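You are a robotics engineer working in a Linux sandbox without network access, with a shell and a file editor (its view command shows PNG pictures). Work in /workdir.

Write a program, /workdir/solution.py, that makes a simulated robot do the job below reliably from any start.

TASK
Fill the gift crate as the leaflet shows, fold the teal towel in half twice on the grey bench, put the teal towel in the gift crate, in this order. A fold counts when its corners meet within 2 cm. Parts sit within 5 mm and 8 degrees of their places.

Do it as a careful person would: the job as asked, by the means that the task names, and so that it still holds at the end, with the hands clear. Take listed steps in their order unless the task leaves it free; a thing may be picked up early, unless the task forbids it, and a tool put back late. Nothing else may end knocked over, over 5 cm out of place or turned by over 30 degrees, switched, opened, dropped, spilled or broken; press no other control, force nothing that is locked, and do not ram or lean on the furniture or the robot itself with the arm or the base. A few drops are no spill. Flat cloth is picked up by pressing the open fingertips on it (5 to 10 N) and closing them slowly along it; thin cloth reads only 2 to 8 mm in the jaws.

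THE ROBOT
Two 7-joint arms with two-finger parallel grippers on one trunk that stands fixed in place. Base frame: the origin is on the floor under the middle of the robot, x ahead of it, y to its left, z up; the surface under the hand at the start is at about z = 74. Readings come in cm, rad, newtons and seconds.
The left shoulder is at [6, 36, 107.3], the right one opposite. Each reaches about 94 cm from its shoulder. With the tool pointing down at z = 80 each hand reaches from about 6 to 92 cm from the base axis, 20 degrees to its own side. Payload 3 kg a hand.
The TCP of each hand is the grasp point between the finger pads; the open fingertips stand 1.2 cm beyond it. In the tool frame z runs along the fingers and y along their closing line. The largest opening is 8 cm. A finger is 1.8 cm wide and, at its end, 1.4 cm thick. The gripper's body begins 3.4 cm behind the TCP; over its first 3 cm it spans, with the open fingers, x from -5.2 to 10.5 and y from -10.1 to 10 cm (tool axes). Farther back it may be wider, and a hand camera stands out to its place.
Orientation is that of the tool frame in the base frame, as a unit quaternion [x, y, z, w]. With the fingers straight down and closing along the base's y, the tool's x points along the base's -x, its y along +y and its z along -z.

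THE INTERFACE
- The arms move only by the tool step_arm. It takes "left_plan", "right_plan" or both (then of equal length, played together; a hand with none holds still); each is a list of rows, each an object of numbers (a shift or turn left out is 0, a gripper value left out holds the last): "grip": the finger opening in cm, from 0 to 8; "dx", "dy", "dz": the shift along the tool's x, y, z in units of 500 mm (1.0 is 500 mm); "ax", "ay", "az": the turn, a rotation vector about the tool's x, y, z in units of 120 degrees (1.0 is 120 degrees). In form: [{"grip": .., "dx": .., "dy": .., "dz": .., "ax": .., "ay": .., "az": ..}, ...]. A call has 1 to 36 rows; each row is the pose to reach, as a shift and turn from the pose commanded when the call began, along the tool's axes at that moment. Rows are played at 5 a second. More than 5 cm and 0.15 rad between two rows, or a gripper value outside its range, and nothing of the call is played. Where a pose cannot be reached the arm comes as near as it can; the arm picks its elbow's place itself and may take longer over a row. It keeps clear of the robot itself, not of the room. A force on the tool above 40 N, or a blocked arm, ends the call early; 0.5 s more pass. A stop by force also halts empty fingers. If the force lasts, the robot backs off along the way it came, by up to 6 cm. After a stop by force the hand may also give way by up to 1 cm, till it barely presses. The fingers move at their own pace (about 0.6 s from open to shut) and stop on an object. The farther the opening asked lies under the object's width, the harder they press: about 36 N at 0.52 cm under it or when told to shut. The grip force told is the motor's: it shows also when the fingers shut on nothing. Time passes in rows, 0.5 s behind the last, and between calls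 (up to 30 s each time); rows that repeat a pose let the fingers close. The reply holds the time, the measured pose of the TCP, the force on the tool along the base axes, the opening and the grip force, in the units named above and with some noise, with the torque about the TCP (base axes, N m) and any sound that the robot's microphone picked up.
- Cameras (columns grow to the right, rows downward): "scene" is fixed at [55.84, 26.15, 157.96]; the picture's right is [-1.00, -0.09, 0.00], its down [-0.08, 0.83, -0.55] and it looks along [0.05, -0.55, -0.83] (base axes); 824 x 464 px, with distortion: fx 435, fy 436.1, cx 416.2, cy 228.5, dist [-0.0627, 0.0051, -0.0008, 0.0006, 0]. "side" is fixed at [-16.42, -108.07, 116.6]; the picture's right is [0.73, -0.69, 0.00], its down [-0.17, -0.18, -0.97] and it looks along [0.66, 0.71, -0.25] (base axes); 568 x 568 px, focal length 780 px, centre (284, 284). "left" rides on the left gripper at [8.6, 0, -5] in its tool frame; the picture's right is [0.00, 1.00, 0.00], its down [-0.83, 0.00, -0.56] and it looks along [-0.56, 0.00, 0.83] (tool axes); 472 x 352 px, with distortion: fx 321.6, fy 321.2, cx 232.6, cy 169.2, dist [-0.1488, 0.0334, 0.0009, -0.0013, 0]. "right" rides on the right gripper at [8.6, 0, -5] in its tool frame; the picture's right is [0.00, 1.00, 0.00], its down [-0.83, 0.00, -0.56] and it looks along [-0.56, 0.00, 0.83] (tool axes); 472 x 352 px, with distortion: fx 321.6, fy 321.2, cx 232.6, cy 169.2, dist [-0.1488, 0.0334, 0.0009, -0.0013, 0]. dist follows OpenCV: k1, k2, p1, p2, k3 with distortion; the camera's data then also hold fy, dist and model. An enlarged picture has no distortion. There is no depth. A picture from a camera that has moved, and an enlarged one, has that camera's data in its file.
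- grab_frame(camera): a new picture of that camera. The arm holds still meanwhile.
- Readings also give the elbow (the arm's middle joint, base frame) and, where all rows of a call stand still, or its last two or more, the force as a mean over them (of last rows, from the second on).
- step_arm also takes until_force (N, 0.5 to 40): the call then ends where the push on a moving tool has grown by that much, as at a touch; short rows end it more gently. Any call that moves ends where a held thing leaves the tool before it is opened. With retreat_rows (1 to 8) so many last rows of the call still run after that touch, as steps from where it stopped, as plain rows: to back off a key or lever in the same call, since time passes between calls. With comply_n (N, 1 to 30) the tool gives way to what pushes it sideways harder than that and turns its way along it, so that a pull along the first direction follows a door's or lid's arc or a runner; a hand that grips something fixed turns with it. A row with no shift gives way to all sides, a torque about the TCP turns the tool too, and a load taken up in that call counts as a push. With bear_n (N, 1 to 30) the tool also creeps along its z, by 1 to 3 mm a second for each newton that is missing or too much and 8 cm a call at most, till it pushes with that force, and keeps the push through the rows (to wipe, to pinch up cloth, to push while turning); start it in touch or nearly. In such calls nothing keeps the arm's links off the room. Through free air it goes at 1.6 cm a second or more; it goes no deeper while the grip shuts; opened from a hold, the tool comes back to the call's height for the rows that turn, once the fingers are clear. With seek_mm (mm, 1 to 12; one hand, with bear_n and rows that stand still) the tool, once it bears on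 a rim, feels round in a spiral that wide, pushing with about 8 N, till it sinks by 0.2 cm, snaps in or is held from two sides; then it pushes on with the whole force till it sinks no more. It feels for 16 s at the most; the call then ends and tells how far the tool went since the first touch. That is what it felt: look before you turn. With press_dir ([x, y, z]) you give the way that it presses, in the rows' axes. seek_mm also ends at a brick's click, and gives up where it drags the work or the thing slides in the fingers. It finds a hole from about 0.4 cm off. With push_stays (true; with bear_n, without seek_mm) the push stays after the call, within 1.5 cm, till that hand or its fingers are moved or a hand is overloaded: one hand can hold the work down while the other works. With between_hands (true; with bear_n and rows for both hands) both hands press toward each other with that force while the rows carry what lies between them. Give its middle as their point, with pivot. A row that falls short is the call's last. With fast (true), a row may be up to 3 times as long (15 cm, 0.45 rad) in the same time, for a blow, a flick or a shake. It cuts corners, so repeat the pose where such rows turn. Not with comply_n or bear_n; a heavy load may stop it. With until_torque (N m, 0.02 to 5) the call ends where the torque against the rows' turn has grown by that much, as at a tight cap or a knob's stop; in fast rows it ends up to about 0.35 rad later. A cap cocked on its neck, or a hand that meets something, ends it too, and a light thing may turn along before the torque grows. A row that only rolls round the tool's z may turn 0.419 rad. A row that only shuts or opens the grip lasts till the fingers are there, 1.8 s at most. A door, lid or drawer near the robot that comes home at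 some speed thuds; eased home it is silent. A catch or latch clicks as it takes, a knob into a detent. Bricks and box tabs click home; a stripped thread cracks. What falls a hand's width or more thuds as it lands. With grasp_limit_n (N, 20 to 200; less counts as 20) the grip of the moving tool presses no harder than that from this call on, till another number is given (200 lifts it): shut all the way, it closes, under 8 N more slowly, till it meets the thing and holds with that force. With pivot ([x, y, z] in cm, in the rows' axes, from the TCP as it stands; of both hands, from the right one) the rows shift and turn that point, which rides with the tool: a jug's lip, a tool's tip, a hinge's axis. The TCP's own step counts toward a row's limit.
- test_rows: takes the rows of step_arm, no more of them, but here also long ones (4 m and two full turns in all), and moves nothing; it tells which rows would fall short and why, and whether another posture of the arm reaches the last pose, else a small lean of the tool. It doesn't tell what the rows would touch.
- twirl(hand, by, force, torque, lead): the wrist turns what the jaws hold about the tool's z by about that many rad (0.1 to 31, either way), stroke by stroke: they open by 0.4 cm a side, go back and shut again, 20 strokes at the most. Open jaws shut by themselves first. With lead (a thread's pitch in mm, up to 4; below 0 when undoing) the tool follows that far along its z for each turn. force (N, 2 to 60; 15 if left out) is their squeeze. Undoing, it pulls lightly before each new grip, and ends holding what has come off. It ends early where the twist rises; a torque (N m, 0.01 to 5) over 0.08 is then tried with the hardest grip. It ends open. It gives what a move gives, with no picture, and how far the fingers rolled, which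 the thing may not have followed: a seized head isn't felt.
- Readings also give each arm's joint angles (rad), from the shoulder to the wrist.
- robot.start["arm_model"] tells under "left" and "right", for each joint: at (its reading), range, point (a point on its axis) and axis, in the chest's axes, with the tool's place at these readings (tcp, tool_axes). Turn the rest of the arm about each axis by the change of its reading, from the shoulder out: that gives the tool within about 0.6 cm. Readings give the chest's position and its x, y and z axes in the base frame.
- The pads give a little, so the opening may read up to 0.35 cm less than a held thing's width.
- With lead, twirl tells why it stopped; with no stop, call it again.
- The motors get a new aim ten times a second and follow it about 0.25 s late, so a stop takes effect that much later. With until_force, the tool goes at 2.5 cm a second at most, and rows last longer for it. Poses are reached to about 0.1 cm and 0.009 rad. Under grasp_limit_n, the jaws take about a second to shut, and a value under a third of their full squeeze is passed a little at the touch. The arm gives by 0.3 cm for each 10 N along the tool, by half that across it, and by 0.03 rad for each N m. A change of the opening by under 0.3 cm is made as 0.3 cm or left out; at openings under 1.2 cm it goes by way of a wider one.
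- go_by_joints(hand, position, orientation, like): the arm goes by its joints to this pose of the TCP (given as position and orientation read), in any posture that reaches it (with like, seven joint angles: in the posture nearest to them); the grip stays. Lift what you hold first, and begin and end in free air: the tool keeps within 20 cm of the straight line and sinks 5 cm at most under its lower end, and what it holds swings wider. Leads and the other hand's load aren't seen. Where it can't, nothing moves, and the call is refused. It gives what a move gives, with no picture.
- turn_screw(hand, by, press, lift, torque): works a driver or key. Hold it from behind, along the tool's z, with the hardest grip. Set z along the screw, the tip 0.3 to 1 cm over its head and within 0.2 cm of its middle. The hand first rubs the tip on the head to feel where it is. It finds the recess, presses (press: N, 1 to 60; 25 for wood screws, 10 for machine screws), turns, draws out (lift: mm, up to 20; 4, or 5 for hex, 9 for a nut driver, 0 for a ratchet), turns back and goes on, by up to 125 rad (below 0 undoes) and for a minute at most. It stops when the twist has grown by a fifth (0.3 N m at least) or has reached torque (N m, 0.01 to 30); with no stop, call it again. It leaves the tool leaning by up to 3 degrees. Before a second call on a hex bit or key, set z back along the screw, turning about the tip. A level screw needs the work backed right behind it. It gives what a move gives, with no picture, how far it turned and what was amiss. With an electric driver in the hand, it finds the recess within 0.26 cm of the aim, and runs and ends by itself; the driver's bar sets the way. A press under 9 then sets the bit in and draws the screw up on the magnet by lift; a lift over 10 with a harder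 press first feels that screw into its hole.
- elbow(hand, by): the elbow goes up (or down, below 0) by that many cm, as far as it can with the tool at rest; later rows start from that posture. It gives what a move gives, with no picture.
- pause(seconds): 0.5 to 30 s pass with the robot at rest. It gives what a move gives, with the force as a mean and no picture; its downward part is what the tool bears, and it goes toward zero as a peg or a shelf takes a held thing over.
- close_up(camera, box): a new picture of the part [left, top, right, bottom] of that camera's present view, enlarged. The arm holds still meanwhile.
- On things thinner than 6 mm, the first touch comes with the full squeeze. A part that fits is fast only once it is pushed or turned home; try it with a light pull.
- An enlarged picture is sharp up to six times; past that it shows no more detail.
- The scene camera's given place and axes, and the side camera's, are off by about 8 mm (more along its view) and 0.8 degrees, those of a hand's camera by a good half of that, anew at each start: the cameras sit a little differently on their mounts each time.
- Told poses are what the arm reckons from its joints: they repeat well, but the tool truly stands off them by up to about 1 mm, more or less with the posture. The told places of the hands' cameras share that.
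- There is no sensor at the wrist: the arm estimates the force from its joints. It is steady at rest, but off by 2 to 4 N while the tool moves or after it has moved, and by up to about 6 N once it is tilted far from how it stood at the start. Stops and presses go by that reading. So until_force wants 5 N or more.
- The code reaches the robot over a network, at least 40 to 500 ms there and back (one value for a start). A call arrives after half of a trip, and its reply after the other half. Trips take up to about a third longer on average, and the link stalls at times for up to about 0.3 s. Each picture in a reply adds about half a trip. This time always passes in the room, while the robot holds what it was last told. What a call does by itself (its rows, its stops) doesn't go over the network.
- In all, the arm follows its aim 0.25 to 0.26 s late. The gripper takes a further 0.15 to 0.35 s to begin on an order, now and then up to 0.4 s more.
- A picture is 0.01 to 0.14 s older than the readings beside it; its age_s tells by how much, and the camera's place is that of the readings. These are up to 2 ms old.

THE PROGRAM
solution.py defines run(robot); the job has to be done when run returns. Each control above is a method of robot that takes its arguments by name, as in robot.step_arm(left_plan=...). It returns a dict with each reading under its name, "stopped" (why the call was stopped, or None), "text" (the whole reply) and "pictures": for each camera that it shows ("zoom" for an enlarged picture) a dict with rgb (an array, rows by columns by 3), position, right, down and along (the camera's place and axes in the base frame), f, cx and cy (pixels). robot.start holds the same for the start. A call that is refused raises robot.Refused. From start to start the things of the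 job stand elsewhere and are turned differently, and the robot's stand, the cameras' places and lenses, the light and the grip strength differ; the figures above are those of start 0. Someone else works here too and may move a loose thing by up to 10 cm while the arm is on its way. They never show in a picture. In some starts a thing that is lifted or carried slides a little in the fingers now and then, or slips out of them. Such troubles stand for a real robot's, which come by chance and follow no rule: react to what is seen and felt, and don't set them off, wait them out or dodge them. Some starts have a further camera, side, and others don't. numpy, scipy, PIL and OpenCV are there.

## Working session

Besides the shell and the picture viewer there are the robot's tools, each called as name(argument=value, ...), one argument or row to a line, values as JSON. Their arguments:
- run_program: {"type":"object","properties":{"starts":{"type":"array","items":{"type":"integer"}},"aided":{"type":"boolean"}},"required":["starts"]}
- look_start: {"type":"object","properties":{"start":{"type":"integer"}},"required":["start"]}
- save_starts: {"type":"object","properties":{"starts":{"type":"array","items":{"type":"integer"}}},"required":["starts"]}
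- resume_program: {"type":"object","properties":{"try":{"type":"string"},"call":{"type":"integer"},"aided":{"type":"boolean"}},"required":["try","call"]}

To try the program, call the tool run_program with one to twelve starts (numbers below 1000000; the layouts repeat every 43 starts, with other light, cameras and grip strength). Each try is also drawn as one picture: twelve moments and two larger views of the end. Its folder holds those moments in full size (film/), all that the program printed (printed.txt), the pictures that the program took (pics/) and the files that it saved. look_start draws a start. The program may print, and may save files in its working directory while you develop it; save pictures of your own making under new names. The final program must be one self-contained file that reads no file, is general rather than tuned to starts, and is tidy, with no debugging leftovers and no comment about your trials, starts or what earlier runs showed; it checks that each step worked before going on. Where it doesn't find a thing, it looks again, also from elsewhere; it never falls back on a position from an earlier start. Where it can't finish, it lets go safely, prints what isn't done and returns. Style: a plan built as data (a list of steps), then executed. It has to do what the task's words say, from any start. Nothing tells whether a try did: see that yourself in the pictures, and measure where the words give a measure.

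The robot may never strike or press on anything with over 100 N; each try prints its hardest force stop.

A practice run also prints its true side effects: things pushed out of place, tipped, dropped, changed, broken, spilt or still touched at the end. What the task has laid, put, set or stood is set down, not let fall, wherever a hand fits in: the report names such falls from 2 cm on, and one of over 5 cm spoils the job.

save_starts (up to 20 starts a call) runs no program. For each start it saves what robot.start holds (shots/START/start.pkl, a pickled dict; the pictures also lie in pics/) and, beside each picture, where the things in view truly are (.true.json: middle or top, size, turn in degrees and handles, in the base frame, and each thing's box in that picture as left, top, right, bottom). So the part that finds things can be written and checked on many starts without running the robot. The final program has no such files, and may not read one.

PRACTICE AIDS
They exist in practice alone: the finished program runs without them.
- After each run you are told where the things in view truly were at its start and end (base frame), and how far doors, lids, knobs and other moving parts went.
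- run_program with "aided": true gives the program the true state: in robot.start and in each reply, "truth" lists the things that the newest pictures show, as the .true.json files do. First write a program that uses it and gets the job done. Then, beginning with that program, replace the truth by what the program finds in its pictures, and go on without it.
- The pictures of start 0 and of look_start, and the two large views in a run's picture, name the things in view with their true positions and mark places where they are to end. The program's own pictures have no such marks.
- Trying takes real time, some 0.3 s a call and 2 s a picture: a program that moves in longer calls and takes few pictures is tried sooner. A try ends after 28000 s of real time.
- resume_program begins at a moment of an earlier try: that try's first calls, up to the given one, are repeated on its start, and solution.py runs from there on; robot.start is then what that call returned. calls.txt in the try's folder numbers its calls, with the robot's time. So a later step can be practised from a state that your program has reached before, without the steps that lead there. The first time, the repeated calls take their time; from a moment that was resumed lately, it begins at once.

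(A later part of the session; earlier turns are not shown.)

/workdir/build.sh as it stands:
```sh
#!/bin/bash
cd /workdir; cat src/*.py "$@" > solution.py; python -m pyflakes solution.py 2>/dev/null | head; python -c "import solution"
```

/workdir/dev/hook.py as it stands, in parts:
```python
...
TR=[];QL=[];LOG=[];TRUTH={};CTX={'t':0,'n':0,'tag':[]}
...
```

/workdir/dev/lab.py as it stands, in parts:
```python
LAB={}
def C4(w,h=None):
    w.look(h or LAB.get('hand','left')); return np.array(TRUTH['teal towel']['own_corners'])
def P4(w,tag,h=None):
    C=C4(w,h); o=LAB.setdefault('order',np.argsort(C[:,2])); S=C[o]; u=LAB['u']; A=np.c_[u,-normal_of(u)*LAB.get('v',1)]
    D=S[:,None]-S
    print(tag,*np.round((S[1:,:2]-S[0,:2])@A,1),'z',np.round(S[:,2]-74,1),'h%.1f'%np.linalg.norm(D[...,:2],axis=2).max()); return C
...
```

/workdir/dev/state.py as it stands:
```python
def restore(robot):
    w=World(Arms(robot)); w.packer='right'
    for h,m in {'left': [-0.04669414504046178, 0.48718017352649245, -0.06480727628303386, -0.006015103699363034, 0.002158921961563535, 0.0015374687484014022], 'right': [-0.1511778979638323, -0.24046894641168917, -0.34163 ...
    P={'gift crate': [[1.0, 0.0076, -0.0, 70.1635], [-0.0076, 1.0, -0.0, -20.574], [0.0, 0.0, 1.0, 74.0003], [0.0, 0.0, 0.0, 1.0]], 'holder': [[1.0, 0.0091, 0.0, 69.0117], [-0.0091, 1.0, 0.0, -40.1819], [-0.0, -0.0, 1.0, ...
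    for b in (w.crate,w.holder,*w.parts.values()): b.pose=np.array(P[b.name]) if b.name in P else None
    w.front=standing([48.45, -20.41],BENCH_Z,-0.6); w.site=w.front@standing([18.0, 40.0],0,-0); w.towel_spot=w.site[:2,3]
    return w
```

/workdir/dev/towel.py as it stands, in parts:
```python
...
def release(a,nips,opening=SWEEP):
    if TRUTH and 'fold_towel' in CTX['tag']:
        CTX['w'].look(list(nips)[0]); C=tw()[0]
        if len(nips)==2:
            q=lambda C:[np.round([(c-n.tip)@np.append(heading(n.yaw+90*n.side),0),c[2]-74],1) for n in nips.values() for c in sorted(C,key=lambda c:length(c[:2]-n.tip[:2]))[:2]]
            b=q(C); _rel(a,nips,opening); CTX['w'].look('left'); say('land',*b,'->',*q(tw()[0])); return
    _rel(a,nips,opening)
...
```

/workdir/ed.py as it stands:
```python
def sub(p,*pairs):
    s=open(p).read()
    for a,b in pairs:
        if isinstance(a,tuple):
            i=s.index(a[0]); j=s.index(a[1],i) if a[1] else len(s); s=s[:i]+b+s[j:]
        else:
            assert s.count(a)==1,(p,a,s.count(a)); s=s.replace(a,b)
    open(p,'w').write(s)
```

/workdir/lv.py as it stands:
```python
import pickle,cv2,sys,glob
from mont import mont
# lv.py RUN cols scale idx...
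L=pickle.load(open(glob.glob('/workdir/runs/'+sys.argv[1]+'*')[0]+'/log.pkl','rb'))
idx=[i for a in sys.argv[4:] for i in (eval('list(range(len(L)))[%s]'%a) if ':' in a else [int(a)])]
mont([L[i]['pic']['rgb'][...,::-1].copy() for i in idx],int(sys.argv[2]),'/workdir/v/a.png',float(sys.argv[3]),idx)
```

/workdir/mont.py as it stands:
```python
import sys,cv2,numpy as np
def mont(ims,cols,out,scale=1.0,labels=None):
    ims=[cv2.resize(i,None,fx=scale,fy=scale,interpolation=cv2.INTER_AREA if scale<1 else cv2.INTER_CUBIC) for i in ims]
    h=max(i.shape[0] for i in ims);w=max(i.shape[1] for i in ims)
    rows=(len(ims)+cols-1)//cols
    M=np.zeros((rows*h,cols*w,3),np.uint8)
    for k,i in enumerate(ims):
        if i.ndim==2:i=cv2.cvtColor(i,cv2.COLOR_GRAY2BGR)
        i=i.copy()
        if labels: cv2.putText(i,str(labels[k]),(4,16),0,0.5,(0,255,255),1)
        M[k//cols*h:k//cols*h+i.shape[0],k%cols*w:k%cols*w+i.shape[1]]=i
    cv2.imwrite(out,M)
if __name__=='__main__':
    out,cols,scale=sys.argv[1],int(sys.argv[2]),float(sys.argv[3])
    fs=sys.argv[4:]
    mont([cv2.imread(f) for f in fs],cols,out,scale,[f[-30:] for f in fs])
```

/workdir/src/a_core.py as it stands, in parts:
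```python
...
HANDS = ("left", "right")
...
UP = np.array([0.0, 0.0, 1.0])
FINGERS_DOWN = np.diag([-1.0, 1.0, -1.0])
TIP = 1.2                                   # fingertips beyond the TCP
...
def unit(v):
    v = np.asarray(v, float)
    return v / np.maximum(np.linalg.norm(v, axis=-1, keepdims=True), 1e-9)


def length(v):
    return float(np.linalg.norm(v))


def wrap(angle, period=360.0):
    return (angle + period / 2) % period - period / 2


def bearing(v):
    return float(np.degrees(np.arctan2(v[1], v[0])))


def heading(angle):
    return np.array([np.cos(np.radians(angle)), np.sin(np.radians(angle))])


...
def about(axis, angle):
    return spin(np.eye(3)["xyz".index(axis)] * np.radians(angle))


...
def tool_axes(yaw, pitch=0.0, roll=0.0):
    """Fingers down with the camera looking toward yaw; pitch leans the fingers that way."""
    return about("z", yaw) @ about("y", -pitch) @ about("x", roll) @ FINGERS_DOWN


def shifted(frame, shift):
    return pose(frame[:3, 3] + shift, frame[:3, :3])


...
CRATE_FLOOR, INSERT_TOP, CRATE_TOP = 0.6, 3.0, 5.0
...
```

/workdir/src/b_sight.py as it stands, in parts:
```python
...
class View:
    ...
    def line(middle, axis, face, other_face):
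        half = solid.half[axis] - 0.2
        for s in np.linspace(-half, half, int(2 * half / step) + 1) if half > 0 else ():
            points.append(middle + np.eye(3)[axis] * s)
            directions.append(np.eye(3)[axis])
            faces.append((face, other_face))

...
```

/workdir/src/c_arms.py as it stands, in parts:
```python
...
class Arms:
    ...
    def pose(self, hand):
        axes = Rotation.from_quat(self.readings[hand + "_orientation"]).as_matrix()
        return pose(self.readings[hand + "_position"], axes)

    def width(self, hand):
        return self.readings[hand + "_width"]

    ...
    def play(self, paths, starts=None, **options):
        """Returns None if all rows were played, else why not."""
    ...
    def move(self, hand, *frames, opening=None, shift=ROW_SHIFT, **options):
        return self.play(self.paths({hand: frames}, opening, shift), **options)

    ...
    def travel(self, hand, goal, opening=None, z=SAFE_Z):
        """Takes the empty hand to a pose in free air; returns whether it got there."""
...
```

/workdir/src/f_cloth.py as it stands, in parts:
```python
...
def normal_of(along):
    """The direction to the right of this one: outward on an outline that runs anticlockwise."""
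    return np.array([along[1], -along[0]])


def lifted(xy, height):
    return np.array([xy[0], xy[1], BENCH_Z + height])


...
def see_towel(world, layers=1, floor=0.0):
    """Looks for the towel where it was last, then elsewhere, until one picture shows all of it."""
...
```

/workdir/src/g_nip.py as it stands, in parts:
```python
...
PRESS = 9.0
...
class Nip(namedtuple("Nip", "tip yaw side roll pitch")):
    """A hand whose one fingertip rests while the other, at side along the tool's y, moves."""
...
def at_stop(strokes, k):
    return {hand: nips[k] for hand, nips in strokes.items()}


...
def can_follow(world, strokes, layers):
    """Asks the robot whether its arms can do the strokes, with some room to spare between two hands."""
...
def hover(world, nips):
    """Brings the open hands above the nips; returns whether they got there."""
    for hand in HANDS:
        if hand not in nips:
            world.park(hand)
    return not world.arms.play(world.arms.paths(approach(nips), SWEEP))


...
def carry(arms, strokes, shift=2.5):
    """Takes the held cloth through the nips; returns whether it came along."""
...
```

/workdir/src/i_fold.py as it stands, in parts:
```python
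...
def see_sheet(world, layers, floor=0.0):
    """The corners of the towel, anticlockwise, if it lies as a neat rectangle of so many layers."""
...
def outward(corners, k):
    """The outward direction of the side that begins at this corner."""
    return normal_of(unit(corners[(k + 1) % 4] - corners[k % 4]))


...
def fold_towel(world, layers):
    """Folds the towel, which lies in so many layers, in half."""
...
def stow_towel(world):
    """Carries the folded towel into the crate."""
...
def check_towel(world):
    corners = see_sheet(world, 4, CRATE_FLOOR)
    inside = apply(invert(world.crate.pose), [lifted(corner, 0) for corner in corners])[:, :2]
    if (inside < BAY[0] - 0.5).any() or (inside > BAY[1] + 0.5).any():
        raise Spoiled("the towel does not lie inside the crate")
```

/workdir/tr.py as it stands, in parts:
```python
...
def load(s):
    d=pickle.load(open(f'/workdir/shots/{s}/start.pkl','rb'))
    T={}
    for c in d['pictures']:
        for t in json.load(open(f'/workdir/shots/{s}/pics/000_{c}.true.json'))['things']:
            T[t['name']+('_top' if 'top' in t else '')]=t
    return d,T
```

resume_program(
  try="054_start5",
  call=257,
  aided=true,
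)

```text
start 5: the program ran to its end; ended at 484 s after 29 calls; force stops 0; side effects: none; picture: runs/058_start5/film.png
truly, at the start (base frame, cm): gift crate middle [70.1, -20.6, 76.5], turned -91.0 degrees; small shampoo bottle middle [72.8, -43.4, 78.8], turned -91.0 degrees; small body wash bottle middle [78.5, -40.2, 78.8], turned -91.0 degrees; small lotion bottle middle [72.9, -37.0, 78.8], turned -91.0 degrees; hand cream jar middle [56.2, -37.3, 76.6], turned -91.0 degrees; guest soap carton middle [67.1, -40.1, 77.5], turned -91.0 degrees; lip balm middle [56.1, -44.0, 77.7], turned -91.0 degrees; scent roller middle [62.0, -35.8, 78.4], turned -91.0 degrees; nail brush carton middle [61.9, -42.5, 77.0], turned -91.0 degrees; gift card middle [83.8, -40.3, 78.9], turned -91.0 degrees; teal towel middle [67.3, 7.5, 76.1], its own corners [[61.4, 3.4, 76.0], [64.8, 10.5, 74.2], [59.9, 9.2, 74.5], [79.4, -0.2, 74.4]], 23% lying open; grey bench top [88.5, -33.5, 74.0], turned -90.0 degrees; gift crate top [63.6, -20.5, 74.6], turned -91.0 degrees
truly, at the end (base frame, cm): gift crate middle [70.2, -20.6, 76.5], turned -91.0 degrees; small shampoo bottle middle [82.7, -12.7, 79.4], turned -124.0 degrees; small body wash bottle middle [82.8, -17.6, 79.4], turned -147.0 degrees; small lotion bottle middle [82.7, -22.4, 79.4], turned -24.0 degrees; hand cream jar middle [82.6, -28.1, 77.2], turned -59.0 degrees; guest soap carton middle [76.8, -13.7, 78.1], turned 90.0 degrees; lip balm middle [76.7, -18.9, 78.3], turned -77.0 degrees; scent roller middle [76.7, -22.6, 79.0], turned -35.0 degrees; nail brush carton middle [76.6, -27.7, 77.6], turned -91.0 degrees; gift card middle [87.0, -20.8, 81.3], turned -91.0 degrees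; teal towel middle [68.0, 19.1, 76.1], its own corners [[67.0, 10.9, 74.3], [75.5, 9.5, 74.3], [74.0, 29.3, 74.3], [71.3, 25.2, 74.3]], 28% lying open; grey bench top [88.5, -33.5, 74.0], turned -90.0 degrees; gift crate top [63.7, -20.5, 74.6], turned -91.0 degrees
hang [5.1 3.5] [8.4 2. ] z [0.4 0.3 0.4 0.3] top 90.6 [0.42, 8.0]
laid [1.8 4.6] [8.3 0.9] z [0.3 0.3 0.3 0.3] top 79.6 [0.42, 8.0]
free [1.7 4.6] [8.6 0.5] z [0.3 0.3 0.3 0.3] top 79.6 [8.0, 8.0]
                    ~~~~~~~~~^^^^^
  File "solution.py", line 2455, in new
    try: r=old(*a,**k)
           ~~~^^^^^^^^
  File "solution.py", line 2148, in see_sheet
    raise Spoiled(f"the towel does not lie neatly in {layers} layers")
<run_path>.Spoiled: the towel does not lie neatly in 2 layers
```

```bash
cd /workdir; sed -i "s/^X=.*/X=[2,-0.5]/" dev/l1.py; ./build.sh dev/state.py dev/lab.py dev/l1.py dev/hook.py dev/towel.py
```

```text
(no output)
```

resume_program(
  try="054_start5",
  call=257,
  aided=true,
)

```text
start 5: the program ran to its end; ended at 523 s after 54 calls; force stops 0; side effects: none; picture: runs/059_start5/film.png
truly, at the start (base frame, cm): gift crate middle [70.1, -20.6, 76.5], turned -91.0 degrees; small shampoo bottle middle [72.8, -43.4, 78.8], turned -91.0 degrees; small body wash bottle middle [78.5, -40.2, 78.8], turned -91.0 degrees; small lotion bottle middle [72.9, -37.0, 78.8], turned -91.0 degrees; hand cream jar middle [56.2, -37.3, 76.6], turned -91.0 degrees; guest soap carton middle [67.1, -40.1, 77.5], turned -91.0 degrees; lip balm middle [56.1, -44.0, 77.7], turned -91.0 degrees; scent roller middle [62.0, -35.8, 78.4], turned -91.0 degrees; nail brush carton middle [61.9, -42.5, 77.0], turned -91.0 degrees; gift card middle [83.8,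 -40.3, 78.9], turned -91.0 degrees; teal towel middle [67.3, 7.5, 76.1], its own corners [[61.4, 3.4, 76.0], [64.8, 10.5, 74.2], [59.9, 9.2, 74.5], [79.4, -0.2, 74.4]], 23% lying open; grey bench top [88.5, -33.5, 74.0], turned -90.0 degrees; gift crate top [63.6, -20.5, 74.6], turned -91.0 degrees
truly, at the end (base frame, cm): gift crate middle [70.2, -20.6, 76.5], turned -91.0 degrees; small shampoo bottle middle [82.7, -12.7, 79.4], turned -124.0 degrees; small body wash bottle middle [82.8, -17.6, 79.4], turned -147.0 degrees; small lotion bottle middle [82.7, -22.4, 79.4], turned -24.0 degrees; hand cream jar middle [82.6, -28.1, 77.2], turned -59.0 degrees; guest soap carton middle [76.8, -13.7, 78.1], turned 90.0 degrees; lip balm middle [76.7, -18.9, 78.3], turned -77.0 degrees; scent roller middle [76.7, -22.6, 79.0], turned -35.0 degrees; nail brush carton middle [76.6, -27.7, 77.6], turned -91.0 degrees; gift card middle [87.0, -20.8, 81.3], turned -91.0 degrees; teal towel middle [67.8, 22.5, 75.3], its own corners [[73.1, 13.8, 74.3], [72.7, 13.4, 74.6], [75.0, 16.3, 74.5], [69.3, 13.4, 74.3]], 28% lying open; grey bench top [88.5, -33.5, 74.0], turned -90.0 degrees; gift crate top [63.7, -20.5, 74.6], turned -91.0 degrees
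hang [ 1.3 -0.7] [1.5 2.7] z [1.8 1.9 2.4 3.1] top 91.1 [0.44, 0.5]
laid [ 1.3 -0.6] [0.3 2.1] z [0.3 0.3 0.3 0.8] top 77.0 [0.42, 0.5]
free [ 1.2 -0.6] [0.2 2. ] z [0.3 0.4 0.3 0.8] top 76.9 [8.0, 8.0]
hang [1.7 4.2] [2.9 2.8] [2.4 3.4] z [0.3 3.5 2.4 2.5] h4.5
1.04
laid [-2.4  4.7] [1.  2.8] [0.5 3. ] z [0.2 0.5 1.  0.3] h5.3
1.0
free [-4.1  4.9] [-0.8  3.3] [-1.2  3.6] z [0.3 0.5 0.6 0.3] h6.4
7.96
```

```bash
cd /workdir; python - <<'E'
import pickle
for r in ('057','059'):
    L=pickle.load(open(f'runs/{r}_start5/log.pkl','rb')); print([(i,l['tag'][:9]) for i,l in enumerate(L)])
E
tail -n 3 runs/057_start5/calls.txt; ls runs/059_start5/film; python lv.py 059 3 0.9 0 2 3 4 7 9
```

```text
[(0, 'see_sheet'), (1, ''), (2, ''), (3, ''), (4, 'see_towel'), (5, ''), (6, 'see_sheet')]
[(0, 'see_sheet'), (1, ''), (2, ''), (3, ''), (4, 'see_towel'), (5, ''), (6, 'see_sheet'), (7, ''), (8, ''), (9, 'see_towel'), (10, '')]
288 496.9 s grab_frame
289 497.7 s step_arm
290 497.7 s grab_frame
00_443s.png
01_443s.png
02_467s.png
03_467s.png
04_467s.png
05_492s.png
06_492s.png
07_518s.png
08_518s.png
09_518s.png
10_523s.png
11_523s.png
```

View /workdir/v/a.png

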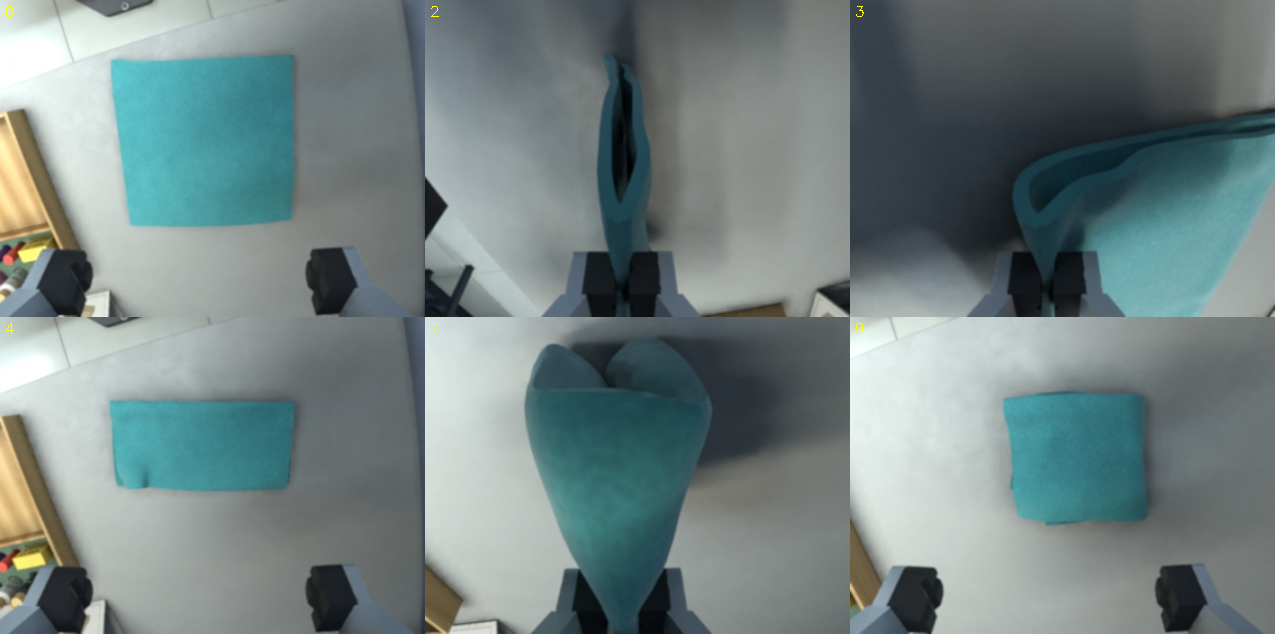

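```bash
cd /workdir
cat >> dev/lab.py <<'E'
def ridge(a,nips,op,layers):
    paths={}
    for h,n in nips.items():
        out=np.append(heading(n.yaw+90*n.side),0)
        paths[h]=[(n._replace(tip=n.tip-out*g/2).pose(g),g) for g in np.linspace(op,0,13)]
    starts={h:p[0][0] for h,p in paths.items()}
    for lift,o in ((2.3,{}),(.3,dict(shift=.7))): r=a.play(a.paths({h:[shifted(s,UP*lift)] for h,s in starts.items()},op,**o),until_force=12)
    a.play({h:[p[0]]*5 for h,p in paths.items()},starts,bear_n=PRESS)
    r=a.play({h:p+p[-1:]*3 for h,p in paths.items()},starts,bear_n=PRESS)
    if r: print('ridge',r)
def shove(w,h,p,yaw,turn,shift,layers):
    a=w.arms; T=lambda s,z:pose(lifted(p+s*np.array(shift),z+TIP),tool_axes(yaw+s*turn))
    a.travel(h,T(0,5),8); a.move(h,T(0,.5*layers+.3),shift=1.)
    a.play({h:[(T(0,.5*layers+.3),8)]*4+[(T(s,.5*layers+.3),8) for s in np.linspace(0,1,24)]},bear_n=7)
    a.move(h,shifted(a.pose(h),UP*6)); w.towel_spot=p+shift
E
cat > dev/l1.py <<'E'
X=[1.3,7.,1.]
def F1(w,tag,u,h='left'):
    C=C4(w,h); A=np.c_[u,-normal_of(u)]; o=LAB['pairs']
    print(tag,*[np.round((C[p[1],:2]-C[p[0],:2])@A,1) for p in o],'z',np.round(C[np.concatenate(o),2]-74,1))
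def midfold(w,c,out,layers,op,inset,pull,off=0.):
    a=w.arms; k=max(range(4),key=lambda k:outward(c,k)@out)
    ends=[(c[k]+c[k-1])/2,(c[(k+1)%4]+c[(k+2)%4])/2]; along=unit(ends[1]-ends[0]); out=normal_of(along); m=np.mean(ends,0)+off*out
    pins=sorted([ends[0]+inset*along+off*out,ends[1]-inset*along+off*out],key=lambda p:-p[1]); L=14.8-op/2; b=bearing(out)
    for pitch in (0,8,16,24,32):
        st={}
        for h,p in zip(HANDS,pins):
            yaw=bearing(m-p); side=round(wrap(b-yaw)/90); e=unit(p-m)*pull/2
            N=lambda s,z,r,q=1:Nip(lifted(p+(s-6)*out+q*e,z),yaw,side,r,pitch)
            st[h]=[N(6,.5*layers,0,0),N(6,4,0,0),N(6,L+4,0),N(-2,L+2,0),N(-1,L,0),N(3,L-3,0),N(8,5,12),N(11.5,2+layers,18),N(13,.6+.8*layers,18)]
        if can_follow(w,st,layers): break
    else: print('no pitch'); return
    print('pitch',pitch,'span %.1f'%length(pins[0]-pins[1]))
    hover(w,at_stop(st,0)); ridge(a,at_stop(st,0),op,layers)
    carry(a,{h:n[1:3] for h,n in st.items()},2.); print([a.width(h) for h in HANDS]); yield 'hang'
    carry(a,{h:n[3:] for h,n in st.items()},1.5); yield 'laid'
    release(a,at_stop(st,-1),4); w.towel_spot=m; see_towel(w,2*layers); yield 'free'
def lab(w):
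    u=heading(-13); C=C4(w); s=np.argsort(C[:,:2]@normal_of(u))
    LAB['pairs']=[p[np.argsort(C[p,:2]@u)] for p in (s[:2],s[2:])]; w.open_sides={1:u}
    c=see_sheet(w,2); F1(w,'before',u); shove(w,'left',c.mean(0),-50,90,(0,0),2); u=heading(77); w.open_sides={1:u}
    c=see_sheet(w,2); F1(w,'turned',u); print(bearing(outward(c,0))); v=normal_of(u); LAB['u']=v
    P=LAB['pairs']; C=C4(w); P=sorted(P,key=lambda p:C[p[0],:2]@v); LAB['order']=[P[0][0],P[0][1],P[1][1],P[1][0]]
    for t in midfold(w,c,-v,2,X[1],X[0],X[2]): P4(w,t)
def run(robot):
    w=restore(robot); lab(w)
E
./build.sh dev/state.py dev/lab.py dev/l1.py dev/hook.py dev/towel.py
```

```text
(no output)
```

resume_program(
  try="057_start5",
  call=290,
  aided=true,
)

```text
start 5: the program ran to its end; ended at 563 s after 46 calls; force stops 0; side effects: none; picture: runs/060_start5/film.png
truly, at the start (base frame, cm): gift crate middle [70.1, -20.6, 76.5], turned -91.0 degrees; small shampoo bottle middle [72.8, -43.4, 78.8], turned -91.0 degrees; small body wash bottle middle [78.5, -40.2, 78.8], turned -91.0 degrees; small lotion bottle middle [72.9, -37.0, 78.8], turned -91.0 degrees; hand cream jar middle [56.2, -37.3, 76.6], turned -91.0 degrees; guest soap carton middle [67.1, -40.1, 77.5], turned -91.0 degrees; lip balm middle [56.1, -44.0, 77.7], turned -91.0 degrees; scent roller middle [62.0, -35.8, 78.4], turned -91.0 degrees; nail brush carton middle [61.9, -42.5, 77.0], turned -91.0 degrees; gift card middle [83.8, -40.3, 78.9], turned -91.0 degrees; teal towel middle [67.3, 7.5, 76.1], its own corners [[61.4, 3.4, 76.0], [64.8, 10.5, 74.2], [59.9, 9.2, 74.5], [79.4, -0.2, 74.4]], 23% lying open; grey bench top [88.5, -33.5, 74.0], turned -90.0 degrees; gift crate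 top [63.6, -20.5, 74.6], turned -91.0 degrees
truly, at the end (base frame, cm): gift crate middle [70.2, -20.6, 76.5], turned -91.0 degrees; small shampoo bottle middle [82.7, -12.7, 79.4], turned -124.0 degrees; small body wash bottle middle [82.8, -17.6, 79.4], turned -147.0 degrees; small lotion bottle middle [82.7, -22.4, 79.4], turned -24.0 degrees; hand cream jar middle [82.6, -28.1, 77.2], turned -59.0 degrees; guest soap carton middle [76.8, -13.7, 78.1], turned 90.0 degrees; lip balm middle [76.7, -18.9, 78.3], turned -77.0 degrees; scent roller middle [76.7, -22.6, 79.0], turned -35.0 degrees; nail brush carton middle [76.6, -27.7, 77.6], turned -91.0 degrees; gift card middle [87.0, -20.8, 81.3], turned -91.0 degrees; teal towel middle [63.6, 20.2, 75.2], its own corners [[72.5, 23.2, 74.5], [73.4, 25.2, 74.3], [70.1, 26.5, 74.4], [72.1, 23.8, 74.3]], 29% lying open; grey bench top [88.5, -33.5, 74.0], turned -90.0 degrees; gift crate top [63.7, -20.5, 74.6], turned -91.0 degrees
before [1.3 0. ] [ 0.9 -0.1] z [0.3 0.3 0.3 0.5]
turned [ 1.2 -0. ] [ 0.9 -0.2] z [0.3 0.3 0.3 0.5]
-107.7446788793438
pitch 8 span 12.3
[1.0, 1.04]
hang [-0.4  1.1] [0.3 0.8] [ 0.4 -0.6] z [3.  3.5 4.  3. ] h1.9
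laid [-2.6  2.1] [1.1 1.6] [ 0.5 -0.5] z [0.3 0.4 0.3 0.5] h4.1
free [-2.6  2.2] [1.  1.7] [ 0.5 -0.5] z [0.3 0.4 0.3 0.5] h4.1
```

```bash
cd /workdir; python - <<'E'
import pickle
L=pickle.load(open(f'runs/060_start5/log.pkl','rb')); print([(i,l['tag'][:9]) for i,l in enumerate(L)])
E
python lv.py 060 3 0.9 -4 -3 -2
```

```text
[(0, ''), (1, 'see_sheet'), (2, ''), (3, 'see_sheet'), (4, ''), (5, ''), (6, ''), (7, ''), (8, 'see_towel'), (9, '')]
```

View /workdir/v/a.png

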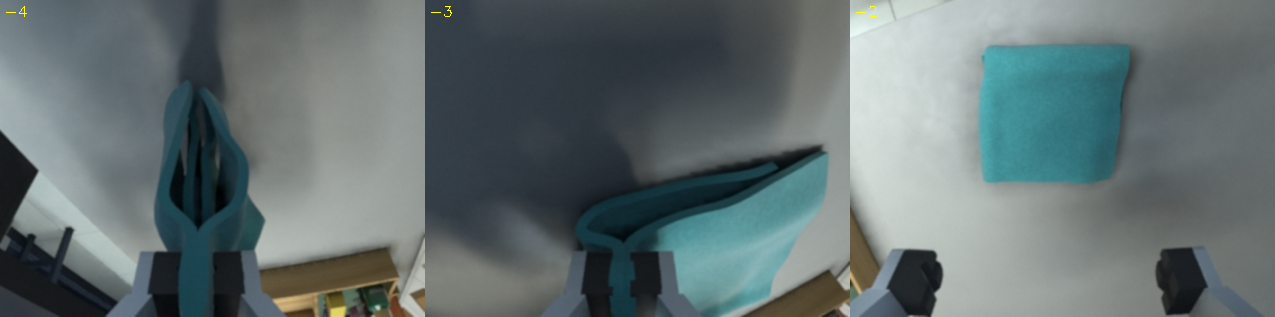

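```bash
cd /workdir
cp dev/l1.py dev/l_mid.py; cat > dev/l1.py <<'E'
X=0
def lab(w):
    u=heading(-13); w.open_sides={1:u}
    fold_towel(w,2); see_sheet(w,4); stow_towel(w); check_towel(w)
def run(robot):
    w=restore(robot)
    try: lab(w)
    finally: print(*[t[:110] for t in TR if 'RESULT' in t or 'pinch' in t],sep='\n')
E
./build.sh dev/state.py dev/lab.py dev/l1.py dev/hook.py dev/towel.py
```

```text
(no output)
```

resume_program(
  try="057_start5",
  call=290,
  aided=true,
)

```text
start 5: the program ran to its end; ended at 586 s after 54 calls; force stops 0; side effects: none; picture: runs/061_start5/film.png
truly, at the start (base frame, cm): gift crate middle [70.1, -20.6, 76.5], turned -91.0 degrees; small shampoo bottle middle [72.8, -43.4, 78.8], turned -91.0 degrees; small body wash bottle middle [78.5, -40.2, 78.8], turned -91.0 degrees; small lotion bottle middle [72.9, -37.0, 78.8], turned -91.0 degrees; hand cream jar middle [56.2, -37.3, 76.6], turned -91.0 degrees; guest soap carton middle [67.1, -40.1, 77.5], turned -91.0 degrees; lip balm middle [56.1, -44.0, 77.7], turned -91.0 degrees; scent roller middle [62.0, -35.8, 78.4], turned -91.0 degrees; nail brush carton middle [61.9, -42.5, 77.0], turned -91.0 degrees; gift card middle [83.8, -40.3, 78.9], turned -91.0 degrees; teal towel middle [67.3, 7.5, 76.1], its own corners [[61.4, 3.4, 76.0], [64.8, 10.5, 74.2], [59.9, 9.2, 74.5], [79.4, -0.2, 74.4]], 23% lying open; grey bench top [88.5, -33.5, 74.0], turned -90.0 degrees; gift crate top [63.6, -20.5, 74.6], turned -91.0 degrees
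truly, at the end (base frame, cm): gift crate middle [70.2, -20.6, 76.5], turned -91.0 degrees; small shampoo bottle middle [82.7, -12.7, 79.4], turned -124.0 degrees; small body wash bottle middle [82.8, -17.6, 79.4], turned -147.0 degrees; small lotion bottle middle [82.7, -22.4, 79.4], turned -24.0 degrees; hand cream jar middle [82.6, -28.1, 77.2], turned -59.0 degrees; guest soap carton middle [76.8, -13.7, 78.1], turned 90.0 degrees; lip balm middle [76.7, -18.9, 78.3], turned -77.0 degrees; scent roller middle [76.7, -22.6, 79.0], turned -35.0 degrees; nail brush carton middle [76.6, -27.7, 77.6], turned -91.0 degrees; gift card middle [87.0, -20.8, 81.3], turned -91.0 degrees; teal towel middle [63.1, -19.1, 76.0], its own corners [[56.4, -12.6, 74.9], [55.2, -13.3, 74.9], [54.8, -12.4, 76.4], [55.4, -15.7, 77.1]], 26% lying open; grey bench top [88.5, -33.5, 74.0], turned -90.0 degrees; gift crate top [63.7, -20.5, 74.6], turned -91.0 degrees; toiletries holder middle [69.0, -40.1, 75.7], turned -91.0 degrees; gift set leaflet middle [102.0, -28.2, 87.3], turned -88.0 degrees
2|499 RESULT fold1 [ 0.94 -0.09] [1.33 0.  ] z [74.3 74.5] [74.3 74.3]
8|512 pinch [('left', 0.64, 75.72, 0, 0, -8)]
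22|528 RESULT fold2 max 3.3 h2.4 [0.06 1.04] [0.38 1.01] [-1.98  0.56] z [74.3 74.6 76.  76.9] 
31|543 RESULT fold2 max 3.3 h2.4 [0.06 1.04] [0.38 1.01] [-1.98  0.56] z [74.3 74.6 76.  76.9] 
37|555 pinch [('left', 1.06, 76.16, 0, 0, 6)]
52|586 RESULT crate max 3.9 h3.4 [-0.74  1.18] [0.15 1.61] [-3.13  0.9 ] z [74.9 74.9 76.4 77.1] [-7.21  1.66]
```

```bash
cd /workdir; cat > dev/l1.py <<'E'
X=[2.,5.,1.5,6.,1.]
def F1(w,tag,u,h='left'):
    C=C4(w,h); A=np.c_[u,-normal_of(u)]; o=LAB['pairs']
    print(tag,*[np.round((C[p[1],:2]-C[p[0],:2])@A,1) for p in o],'z',np.round(C[np.concatenate(o),2]-74,1))
def most_roll(z): return max(r for r in range(0,76) if z+4.6*np.cos(np.radians(r))-10.1*np.sin(np.radians(r))>1.2)
def midfold(w,c,out,layers,op,inset,pull,off=0.):
    a=w.arms; k=max(range(4),key=lambda k:outward(c,k)@out)
    ends=[(c[k]+c[k-1])/2,(c[(k+1)%4]+c[(k+2)%4])/2]; along=unit(ends[1]-ends[0]); out=normal_of(along); m=np.mean(ends,0)+off*out
    pins=sorted([ends[0]+inset*along+off*out,ends[1]-inset*along+off*out],key=lambda p:-p[1]); L=14.8-op/2; b=bearing(out)
    for pitch in (0,8,16,24,32):
        st={}
        for h,p in zip(HANDS,pins):
            yaw=bearing(m-p); side=round(wrap(b-yaw)/90); e=unit(p-m)*pull/2
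            N=lambda s,z,r=None,q=1:Nip(lifted(p+(s-6)*out+q*e,z),yaw,side,most_roll(z) if r is None else r,pitch)
            st[h]=[N(6,.5*layers,0,0),N(6,4,0,0),N(6,L+3,0),N(-2,L+2),N(-1,L-1),N(3,L-4),N(7,5.5),N(10.5,3.3+.4*layers),N(13,1.4+.7*layers)]
        if can_follow(w,st,layers): break
    else: print('no pitch'); return
    hover(w,at_stop(st,0)); ridge(a,at_stop(st,0),op,layers)
    carry(a,{h:n[1:3] for h,n in st.items()},2.); print('pitch',pitch,[a.width(h) for h in HANDS]); yield 'hang'
    carry(a,{h:n[3:] for h,n in st.items()},1.5) or print('failed'); yield 'laid'
    release(a,at_stop(st,-1),4); w.towel_spot=m; see_towel(w,2*layers); yield 'free'
def lab(w):
    u=heading(-13); c=see_sheet(w,1); C=C4(w); s=np.argsort(C[:,:2]@normal_of(u))
    LAB['pairs']=[p[np.argsort(C[p,:2]@u)] for p in (s[:2],s[2:])]; w.open_sides={1:u}
    for t in midfold(w,c,-u,1,X[1],X[0],X[4]): F1(w,t,u)
    c=see_sheet(w,2); shove(w,'left',c.mean(0),-50,95,(0,0),2); u=heading(77); w.open_sides={1:u}
    c=see_sheet(w,2); v=normal_of(u); LAB['u']=v
    P=LAB['pairs']; C=C4(w); P=sorted(P,key=lambda p:C[p[0],:2]@v); LAB['order']=[P[0][1],P[0][0],P[1][0],P[1][1]]
    for t in midfold(w,c,-v,2,X[3],X[2],X[4]): P4(w,t)
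def run(robot):
    w=restore(robot); lab(w)
E
./build.sh dev/state.py dev/lab.py dev/l1.py dev/hook.py dev/towel.py
```

```text
(no output)
```

resume_program(
  try="054_start5",
  call=257,
  aided=true,
)

```text
start 5: the program ran to its end; ended at 531 s after 70 calls; force stops 0; side effects: none; picture: runs/062_start5/film.png
truly, at the start (base frame, cm): gift crate middle [70.1, -20.6, 76.5], turned -91.0 degrees; small shampoo bottle middle [72.8, -43.4, 78.8], turned -91.0 degrees; small body wash bottle middle [78.5, -40.2, 78.8], turned -91.0 degrees; small lotion bottle middle [72.9, -37.0, 78.8], turned -91.0 degrees; hand cream jar middle [56.2, -37.3, 76.6], turned -91.0 degrees; guest soap carton middle [67.1, -40.1, 77.5], turned -91.0 degrees; lip balm middle [56.1, -44.0, 77.7], turned -91.0 degrees; scent roller middle [62.0, -35.8, 78.4], turned -91.0 degrees; nail brush carton middle [61.9, -42.5, 77.0], turned -91.0 degrees; gift card middle [83.8, -40.3, 78.9], turned -91.0 degrees; teal towel middle [67.3, 7.5, 76.1], its own corners [[61.4, 3.4, 76.0], [64.8, 10.5, 74.2], [59.9, 9.2, 74.5], [79.4, -0.2, 74.4]], 23% lying open; grey bench top [88.5, -33.5, 74.0], turned -90.0 degrees; gift crate top [63.6, -20.5, 74.6], turned -91.0 degrees
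truly, at the end (base frame, cm): gift crate middle [70.2, -20.6, 76.5], turned -91.0 degrees; small shampoo bottle middle [82.7, -12.7, 79.4], turned -124.0 degrees; small body wash bottle middle [82.8, -17.6, 79.4], turned -147.0 degrees; small lotion bottle middle [82.7, -22.4, 79.4], turned -24.0 degrees; hand cream jar middle [82.6, -28.1, 77.2], turned -59.0 degrees; guest soap carton middle [76.8, -13.7, 78.1], turned 90.0 degrees; lip balm middle [76.7, -18.9, 78.3], turned -77.0 degrees; scent roller middle [76.7, -22.6, 79.0], turned -35.0 degrees; nail brush carton middle [76.6, -27.7, 77.6], turned -91.0 degrees; gift card middle [87.0, -20.8, 81.3], turned -91.0 degrees; teal towel middle [67.3, 20.0, 74.7], its own corners [[82.6, 23.1, 74.3], [83.1, 24.1, 74.3], [54.2, 30.1, 74.8], [54.4, 29.6, 74.3]], 51% lying open; grey bench top [88.5, -33.5, 74.0], turned -90.0 degrees; gift crate top [63.7, -20.5, 74.6], turned -91.0 degrees
pitch 24 [0.42, 0.46]
hang [3.3 0. ] [0.7 0.5] z [2.2 2.  2.  2.3]
laid [0.4 0.4] [ 1.1 -0.5] z [0.3 0.8 0.3 0.3]
free [0.4 0.3] [ 1.2 -0.3] z [0.3 0.8 0.3 0.3]
no pitch
```

```bash
cd /workdir
python - <<'E'
from ed import sub
sub('src/a_core.py',('about("z", yaw) @ about("y", -pitch) @ about("x", roll) @ FINGERS_DOWN','about("z", yaw) @ about("x", roll) @ about("y", -pitch) @ FINGERS_DOWN'))
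sub('dev/l1.py',("def most_roll(z): return max(r for r in range(0,76) if","def most_roll(z): return max(r for r in range(0,19) if"),("X=[2.,5.,1.5,6.,1.]","X=[2.,8.,1.5,8.,1.,-.55,-1.3]"),("X[1],X[0],X[4])","X[1],X[0],X[4],X[5])"),("X[3],X[2],X[4])","X[3],X[2],X[4],X[6])"),
("N(-2,L+2),N(-1,L-1),N(3,L-4),N(7,5.5),N(10.5,3.3+.4*layers),N(13,1.4+.7*layers)","N(-2,L+2,0),N(-1,L,0),N(3,L-3,0),N(7.5,5,12),N(11,2+layers),N(12.5,.6+.8*layers)"),
("def run(robot)","""    w.open_sides={1:u,2:v}; stow_towel(w); see_towel(w,4,CRATE_FLOOR); LAB['u']=w.open_sides[2]; P4(w,'crate')
def run(robot)"""))
E
grep -n "tool_axes(.*,.*,.*)" src/*.py | cut -c1-140; ./build.sh dev/state.py dev/lab.py dev/l1.py dev/hook.py dev/towel.py
```

```text
src/a_core.py:75:def tool_axes(yaw, pitch=0.0, roll=0.0):
src/c_arms.py:87:        axes = tool_axes(azimuth(hand, target) + turn, pitch)
src/d_world.py:92:                self.arms.travel(hand, pose((reach, y, 114), tool_axes(0, pitch)), 8)
src/e_pack.py:66:            ring = np.array([pose((u, 0, v), tool_axes(0, pitch)) for v in np.arange(along + 0.3, -along - 0.4, -0.3)])
src/g_nip.py:29:        axes = tool_axes(self.yaw, self.pitch, -self.side * (self.roll + roll))
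```

resume_program(
  try="054_start5",
  call=257,
  aided=true,
)

```text
start 5: the program ran to its end; ended at 497 s after 33 calls; force stops 0; side effects: none; picture: runs/063_start5/film.png
truly, at the start (base frame, cm): gift crate middle [70.1, -20.6, 76.5], turned -91.0 degrees; small shampoo bottle middle [72.8, -43.4, 78.8], turned -91.0 degrees; small body wash bottle middle [78.5, -40.2, 78.8], turned -91.0 degrees; small lotion bottle middle [72.9, -37.0, 78.8], turned -91.0 degrees; hand cream jar middle [56.2, -37.3, 76.6], turned -91.0 degrees; guest soap carton middle [67.1, -40.1, 77.5], turned -91.0 degrees; lip balm middle [56.1, -44.0, 77.7], turned -91.0 degrees; scent roller middle [62.0, -35.8, 78.4], turned -91.0 degrees; nail brush carton middle [61.9, -42.5, 77.0], turned -91.0 degrees; gift card middle [83.8, -40.3, 78.9], turned -91.0 degrees; teal towel middle [67.3, 7.5, 76.1], its own corners [[61.4, 3.4, 76.0], [64.8, 10.5, 74.2], [59.9, 9.2, 74.5], [79.4, -0.2, 74.4]], 23% lying open; grey bench top [88.5, -33.5, 74.0], turned -90.0 degrees; gift crate top [63.6, -20.5, 74.6], turned -91.0 degrees
truly, at the end (base frame, cm): gift crate middle [70.2, -20.6, 76.5], turned -91.0 degrees; small shampoo bottle middle [82.7, -12.7, 79.4], turned -124.0 degrees; small body wash bottle middle [82.8, -17.6, 79.4], turned -147.0 degrees; small lotion bottle middle [82.7, -22.4, 79.4], turned -24.0 degrees; hand cream jar middle [82.6, -28.1, 77.2], turned -59.0 degrees; guest soap carton middle [76.8, -13.7, 78.1], turned 90.0 degrees; lip balm middle [76.7, -18.9, 78.3], turned -77.0 degrees; scent roller middle [76.7, -22.6, 79.0], turned -35.0 degrees; nail brush carton middle [76.6, -27.7, 77.6], turned -91.0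 degrees; gift card middle [87.0, -20.8, 81.3], turned -91.0 degrees; teal towel middle [66.6, 20.0, 74.8], its own corners [[65.0, 5.9, 74.3], [68.4, 4.0, 74.3], [76.9, 32.2, 74.9], [76.9, 32.9, 74.3]], 48% lying open; grey bench top [88.5, -33.5, 74.0], turned -90.0 degrees; gift crate top [63.7, -20.5, 74.6], turned -91.0 degrees
pitch 0 [0.64, 0.64]
hang [ 1.5 -0.9] [ 0.6 -0.8] z [1.8 2.  0.5 3.6]
laid [ 0.1 -0.6] [ 3.8 -1. ] z [0.3 0.9 0.3 0.3]
free [ 0.2 -0.7] [ 3.7 -1.1] z [0.3 0.9 0.3 0.3]
 u=heading(77); w.open_sides={1:u}
  File "solution.py", line 2467, in new
    try: r=old(*a,**k)
           ~~~^^^^^^^^
  File "solution.py", line 2148, in see_sheet
    raise Spoiled(f"the towel does not lie neatly in {layers} layers")
<run_path>.Spoiled: the towel does not lie neatly in 2 layers
```

```bash
cd /workdir; python - <<'E'
from ed import sub
sub('dev/l1.py',("X=[2.,8.,1.5,8.,1.,-.55,-1.3]","X=[2.,6.,1.5,6.,1.,0.,-1.5]"),
("N(6,L+3,0),N(-2,L+2,0),N(-1,L,0),N(3,L-3,0),","N(6,L+3-off,0),N(-3,L+2-off,0),N(-2,L-off,0),N(2.5,L-3-off/2,0),"))
E
./build.sh dev/state.py dev/lab.py dev/l1.py dev/hook.py dev/towel.py
```

```text
(no output)
```

resume_program(
  try="054_start5",
  call=257,
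  aided=true,
)

```text
start 5: the program ran to its end; ended at 508 s after 40 calls; force stops 0; side effects: none; picture: runs/064_start5/film.png
truly, at the start (base frame, cm): gift crate middle [70.1, -20.6, 76.5], turned -91.0 degrees; small shampoo bottle middle [72.8, -43.4, 78.8], turned -91.0 degrees; small body wash bottle middle [78.5, -40.2, 78.8], turned -91.0 degrees; small lotion bottle middle [72.9, -37.0, 78.8], turned -91.0 degrees; hand cream jar middle [56.2, -37.3, 76.6], turned -91.0 degrees; guest soap carton middle [67.1, -40.1, 77.5], turned -91.0 degrees; lip balm middle [56.1, -44.0, 77.7], turned -91.0 degrees; scent roller middle [62.0, -35.8, 78.4], turned -91.0 degrees; nail brush carton middle [61.9, -42.5, 77.0], turned -91.0 degrees; gift card middle [83.8, -40.3, 78.9], turned -91.0 degrees; teal towel middle [67.3, 7.5, 76.1], its own corners [[61.4, 3.4, 76.0], [64.8, 10.5, 74.2], [59.9, 9.2, 74.5], [79.4, -0.2, 74.4]], 23% lying open; grey bench top [88.5, -33.5, 74.0], turned -90.0 degrees; gift crate top [63.6, -20.5, 74.6], turned -91.0 degrees
truly, at the end (base frame, cm): gift crate middle [70.2, -20.6, 76.5], turned -91.0 degrees; small shampoo bottle middle [82.7, -12.7, 79.4], turned -124.0 degrees; small body wash bottle middle [82.8, -17.6, 79.4], turned -147.0 degrees; small lotion bottle middle [82.7, -22.4, 79.4], turned -24.0 degrees; hand cream jar middle [82.6, -28.1, 77.2], turned -59.0 degrees; guest soap carton middle [76.8, -13.7, 78.1], turned 90.0 degrees; lip balm middle [76.7, -18.9, 78.3], turned -77.0 degrees; scent roller middle [76.7, -22.6, 79.0], turned -35.0 degrees; nail brush carton middle [76.6, -27.7, 77.6], turned -91.0 degrees; gift card middle [87.0, -20.8, 81.3], turned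 -91.0 degrees; teal towel middle [66.6, 19.8, 74.6], its own corners [[81.5, 23.4, 74.3], [82.9, 23.0, 74.4], [54.3, 30.5, 74.3], [52.7, 28.4, 74.3]], 52% lying open; grey bench top [88.5, -33.5, 74.0], turned -90.0 degrees; gift crate top [63.7, -20.5, 74.6], turned -91.0 degrees
pitch 0 [1.16, 1.12]
hang [ 1.2 -1.5] [ 0.6 -1.3] z [2.9 1.4 1.3 3.1]
laid [ 2.3 -1.2] [ 0.1 -1.4] z [0.3 0.3 0.3 0.4]
free [ 2.3 -1.2] [ 0.  -1.4] z [0.3 0.3 0.3 0.4]
t(w,2); v=normal_of(u); LAB['u']=v
  File "solution.py", line 2467, in new
    try: r=old(*a,**k)
           ~~~^^^^^^^^
  File "solution.py", line 2148, in see_sheet
    raise Spoiled(f"the towel does not lie neatly in {layers} layers")
<run_path>.Spoiled: the towel does not lie neatly in 2 layers
```

```bash
cd /workdir; python - <<'E'
import pickle,cv2,numpy as np
L=pickle.load(open('runs/055_start5/log.pkl','rb')); p=L[11]['pic']; print({k:v for k,v in p.items() if k!='rgb'},p['rgb'].shape)
# top-down rectification of the zoom at z=74.6
g=np.mgrid[0:34:.03,58:70:.06]; P=np.stack([g[1],g[0],np.full_like(g[0],74.5)],-1)-p['position']
z=P@np.array(p['along']); u=P@np.array(p['right'])/z*p['f']+p['cx']; v=P@np.array(p['down'])/z*p['f']+p['cy']
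im=cv2.remap(p['rgb'][...,::-1].copy(),u.astype('f4'),v.astype('f4'),1)
im=cv2.resize(im.transpose(1,0,2),None,fx=1,fy=3)
for y in range(0,34,3): cv2.line(im,(int(y/.03),0),(int(y/.03),15),(0,0,255),1)
cv2.imwrite('v/a.png',im)
E
```

```text
{'position': array([ 56.8 , -14.  ,  80.48]), 'right': array([-0.9736,  0.228 , -0.0035]), 'down': array([0.0578, 0.2617, 0.9634]), 'along': array([ 0.2206,  0.9379, -0.268 ]), 'f': 732.2, 'cx': 227.3, 'cy': 161.8, 'age_s': 0.099} (351, 472, 3)
```

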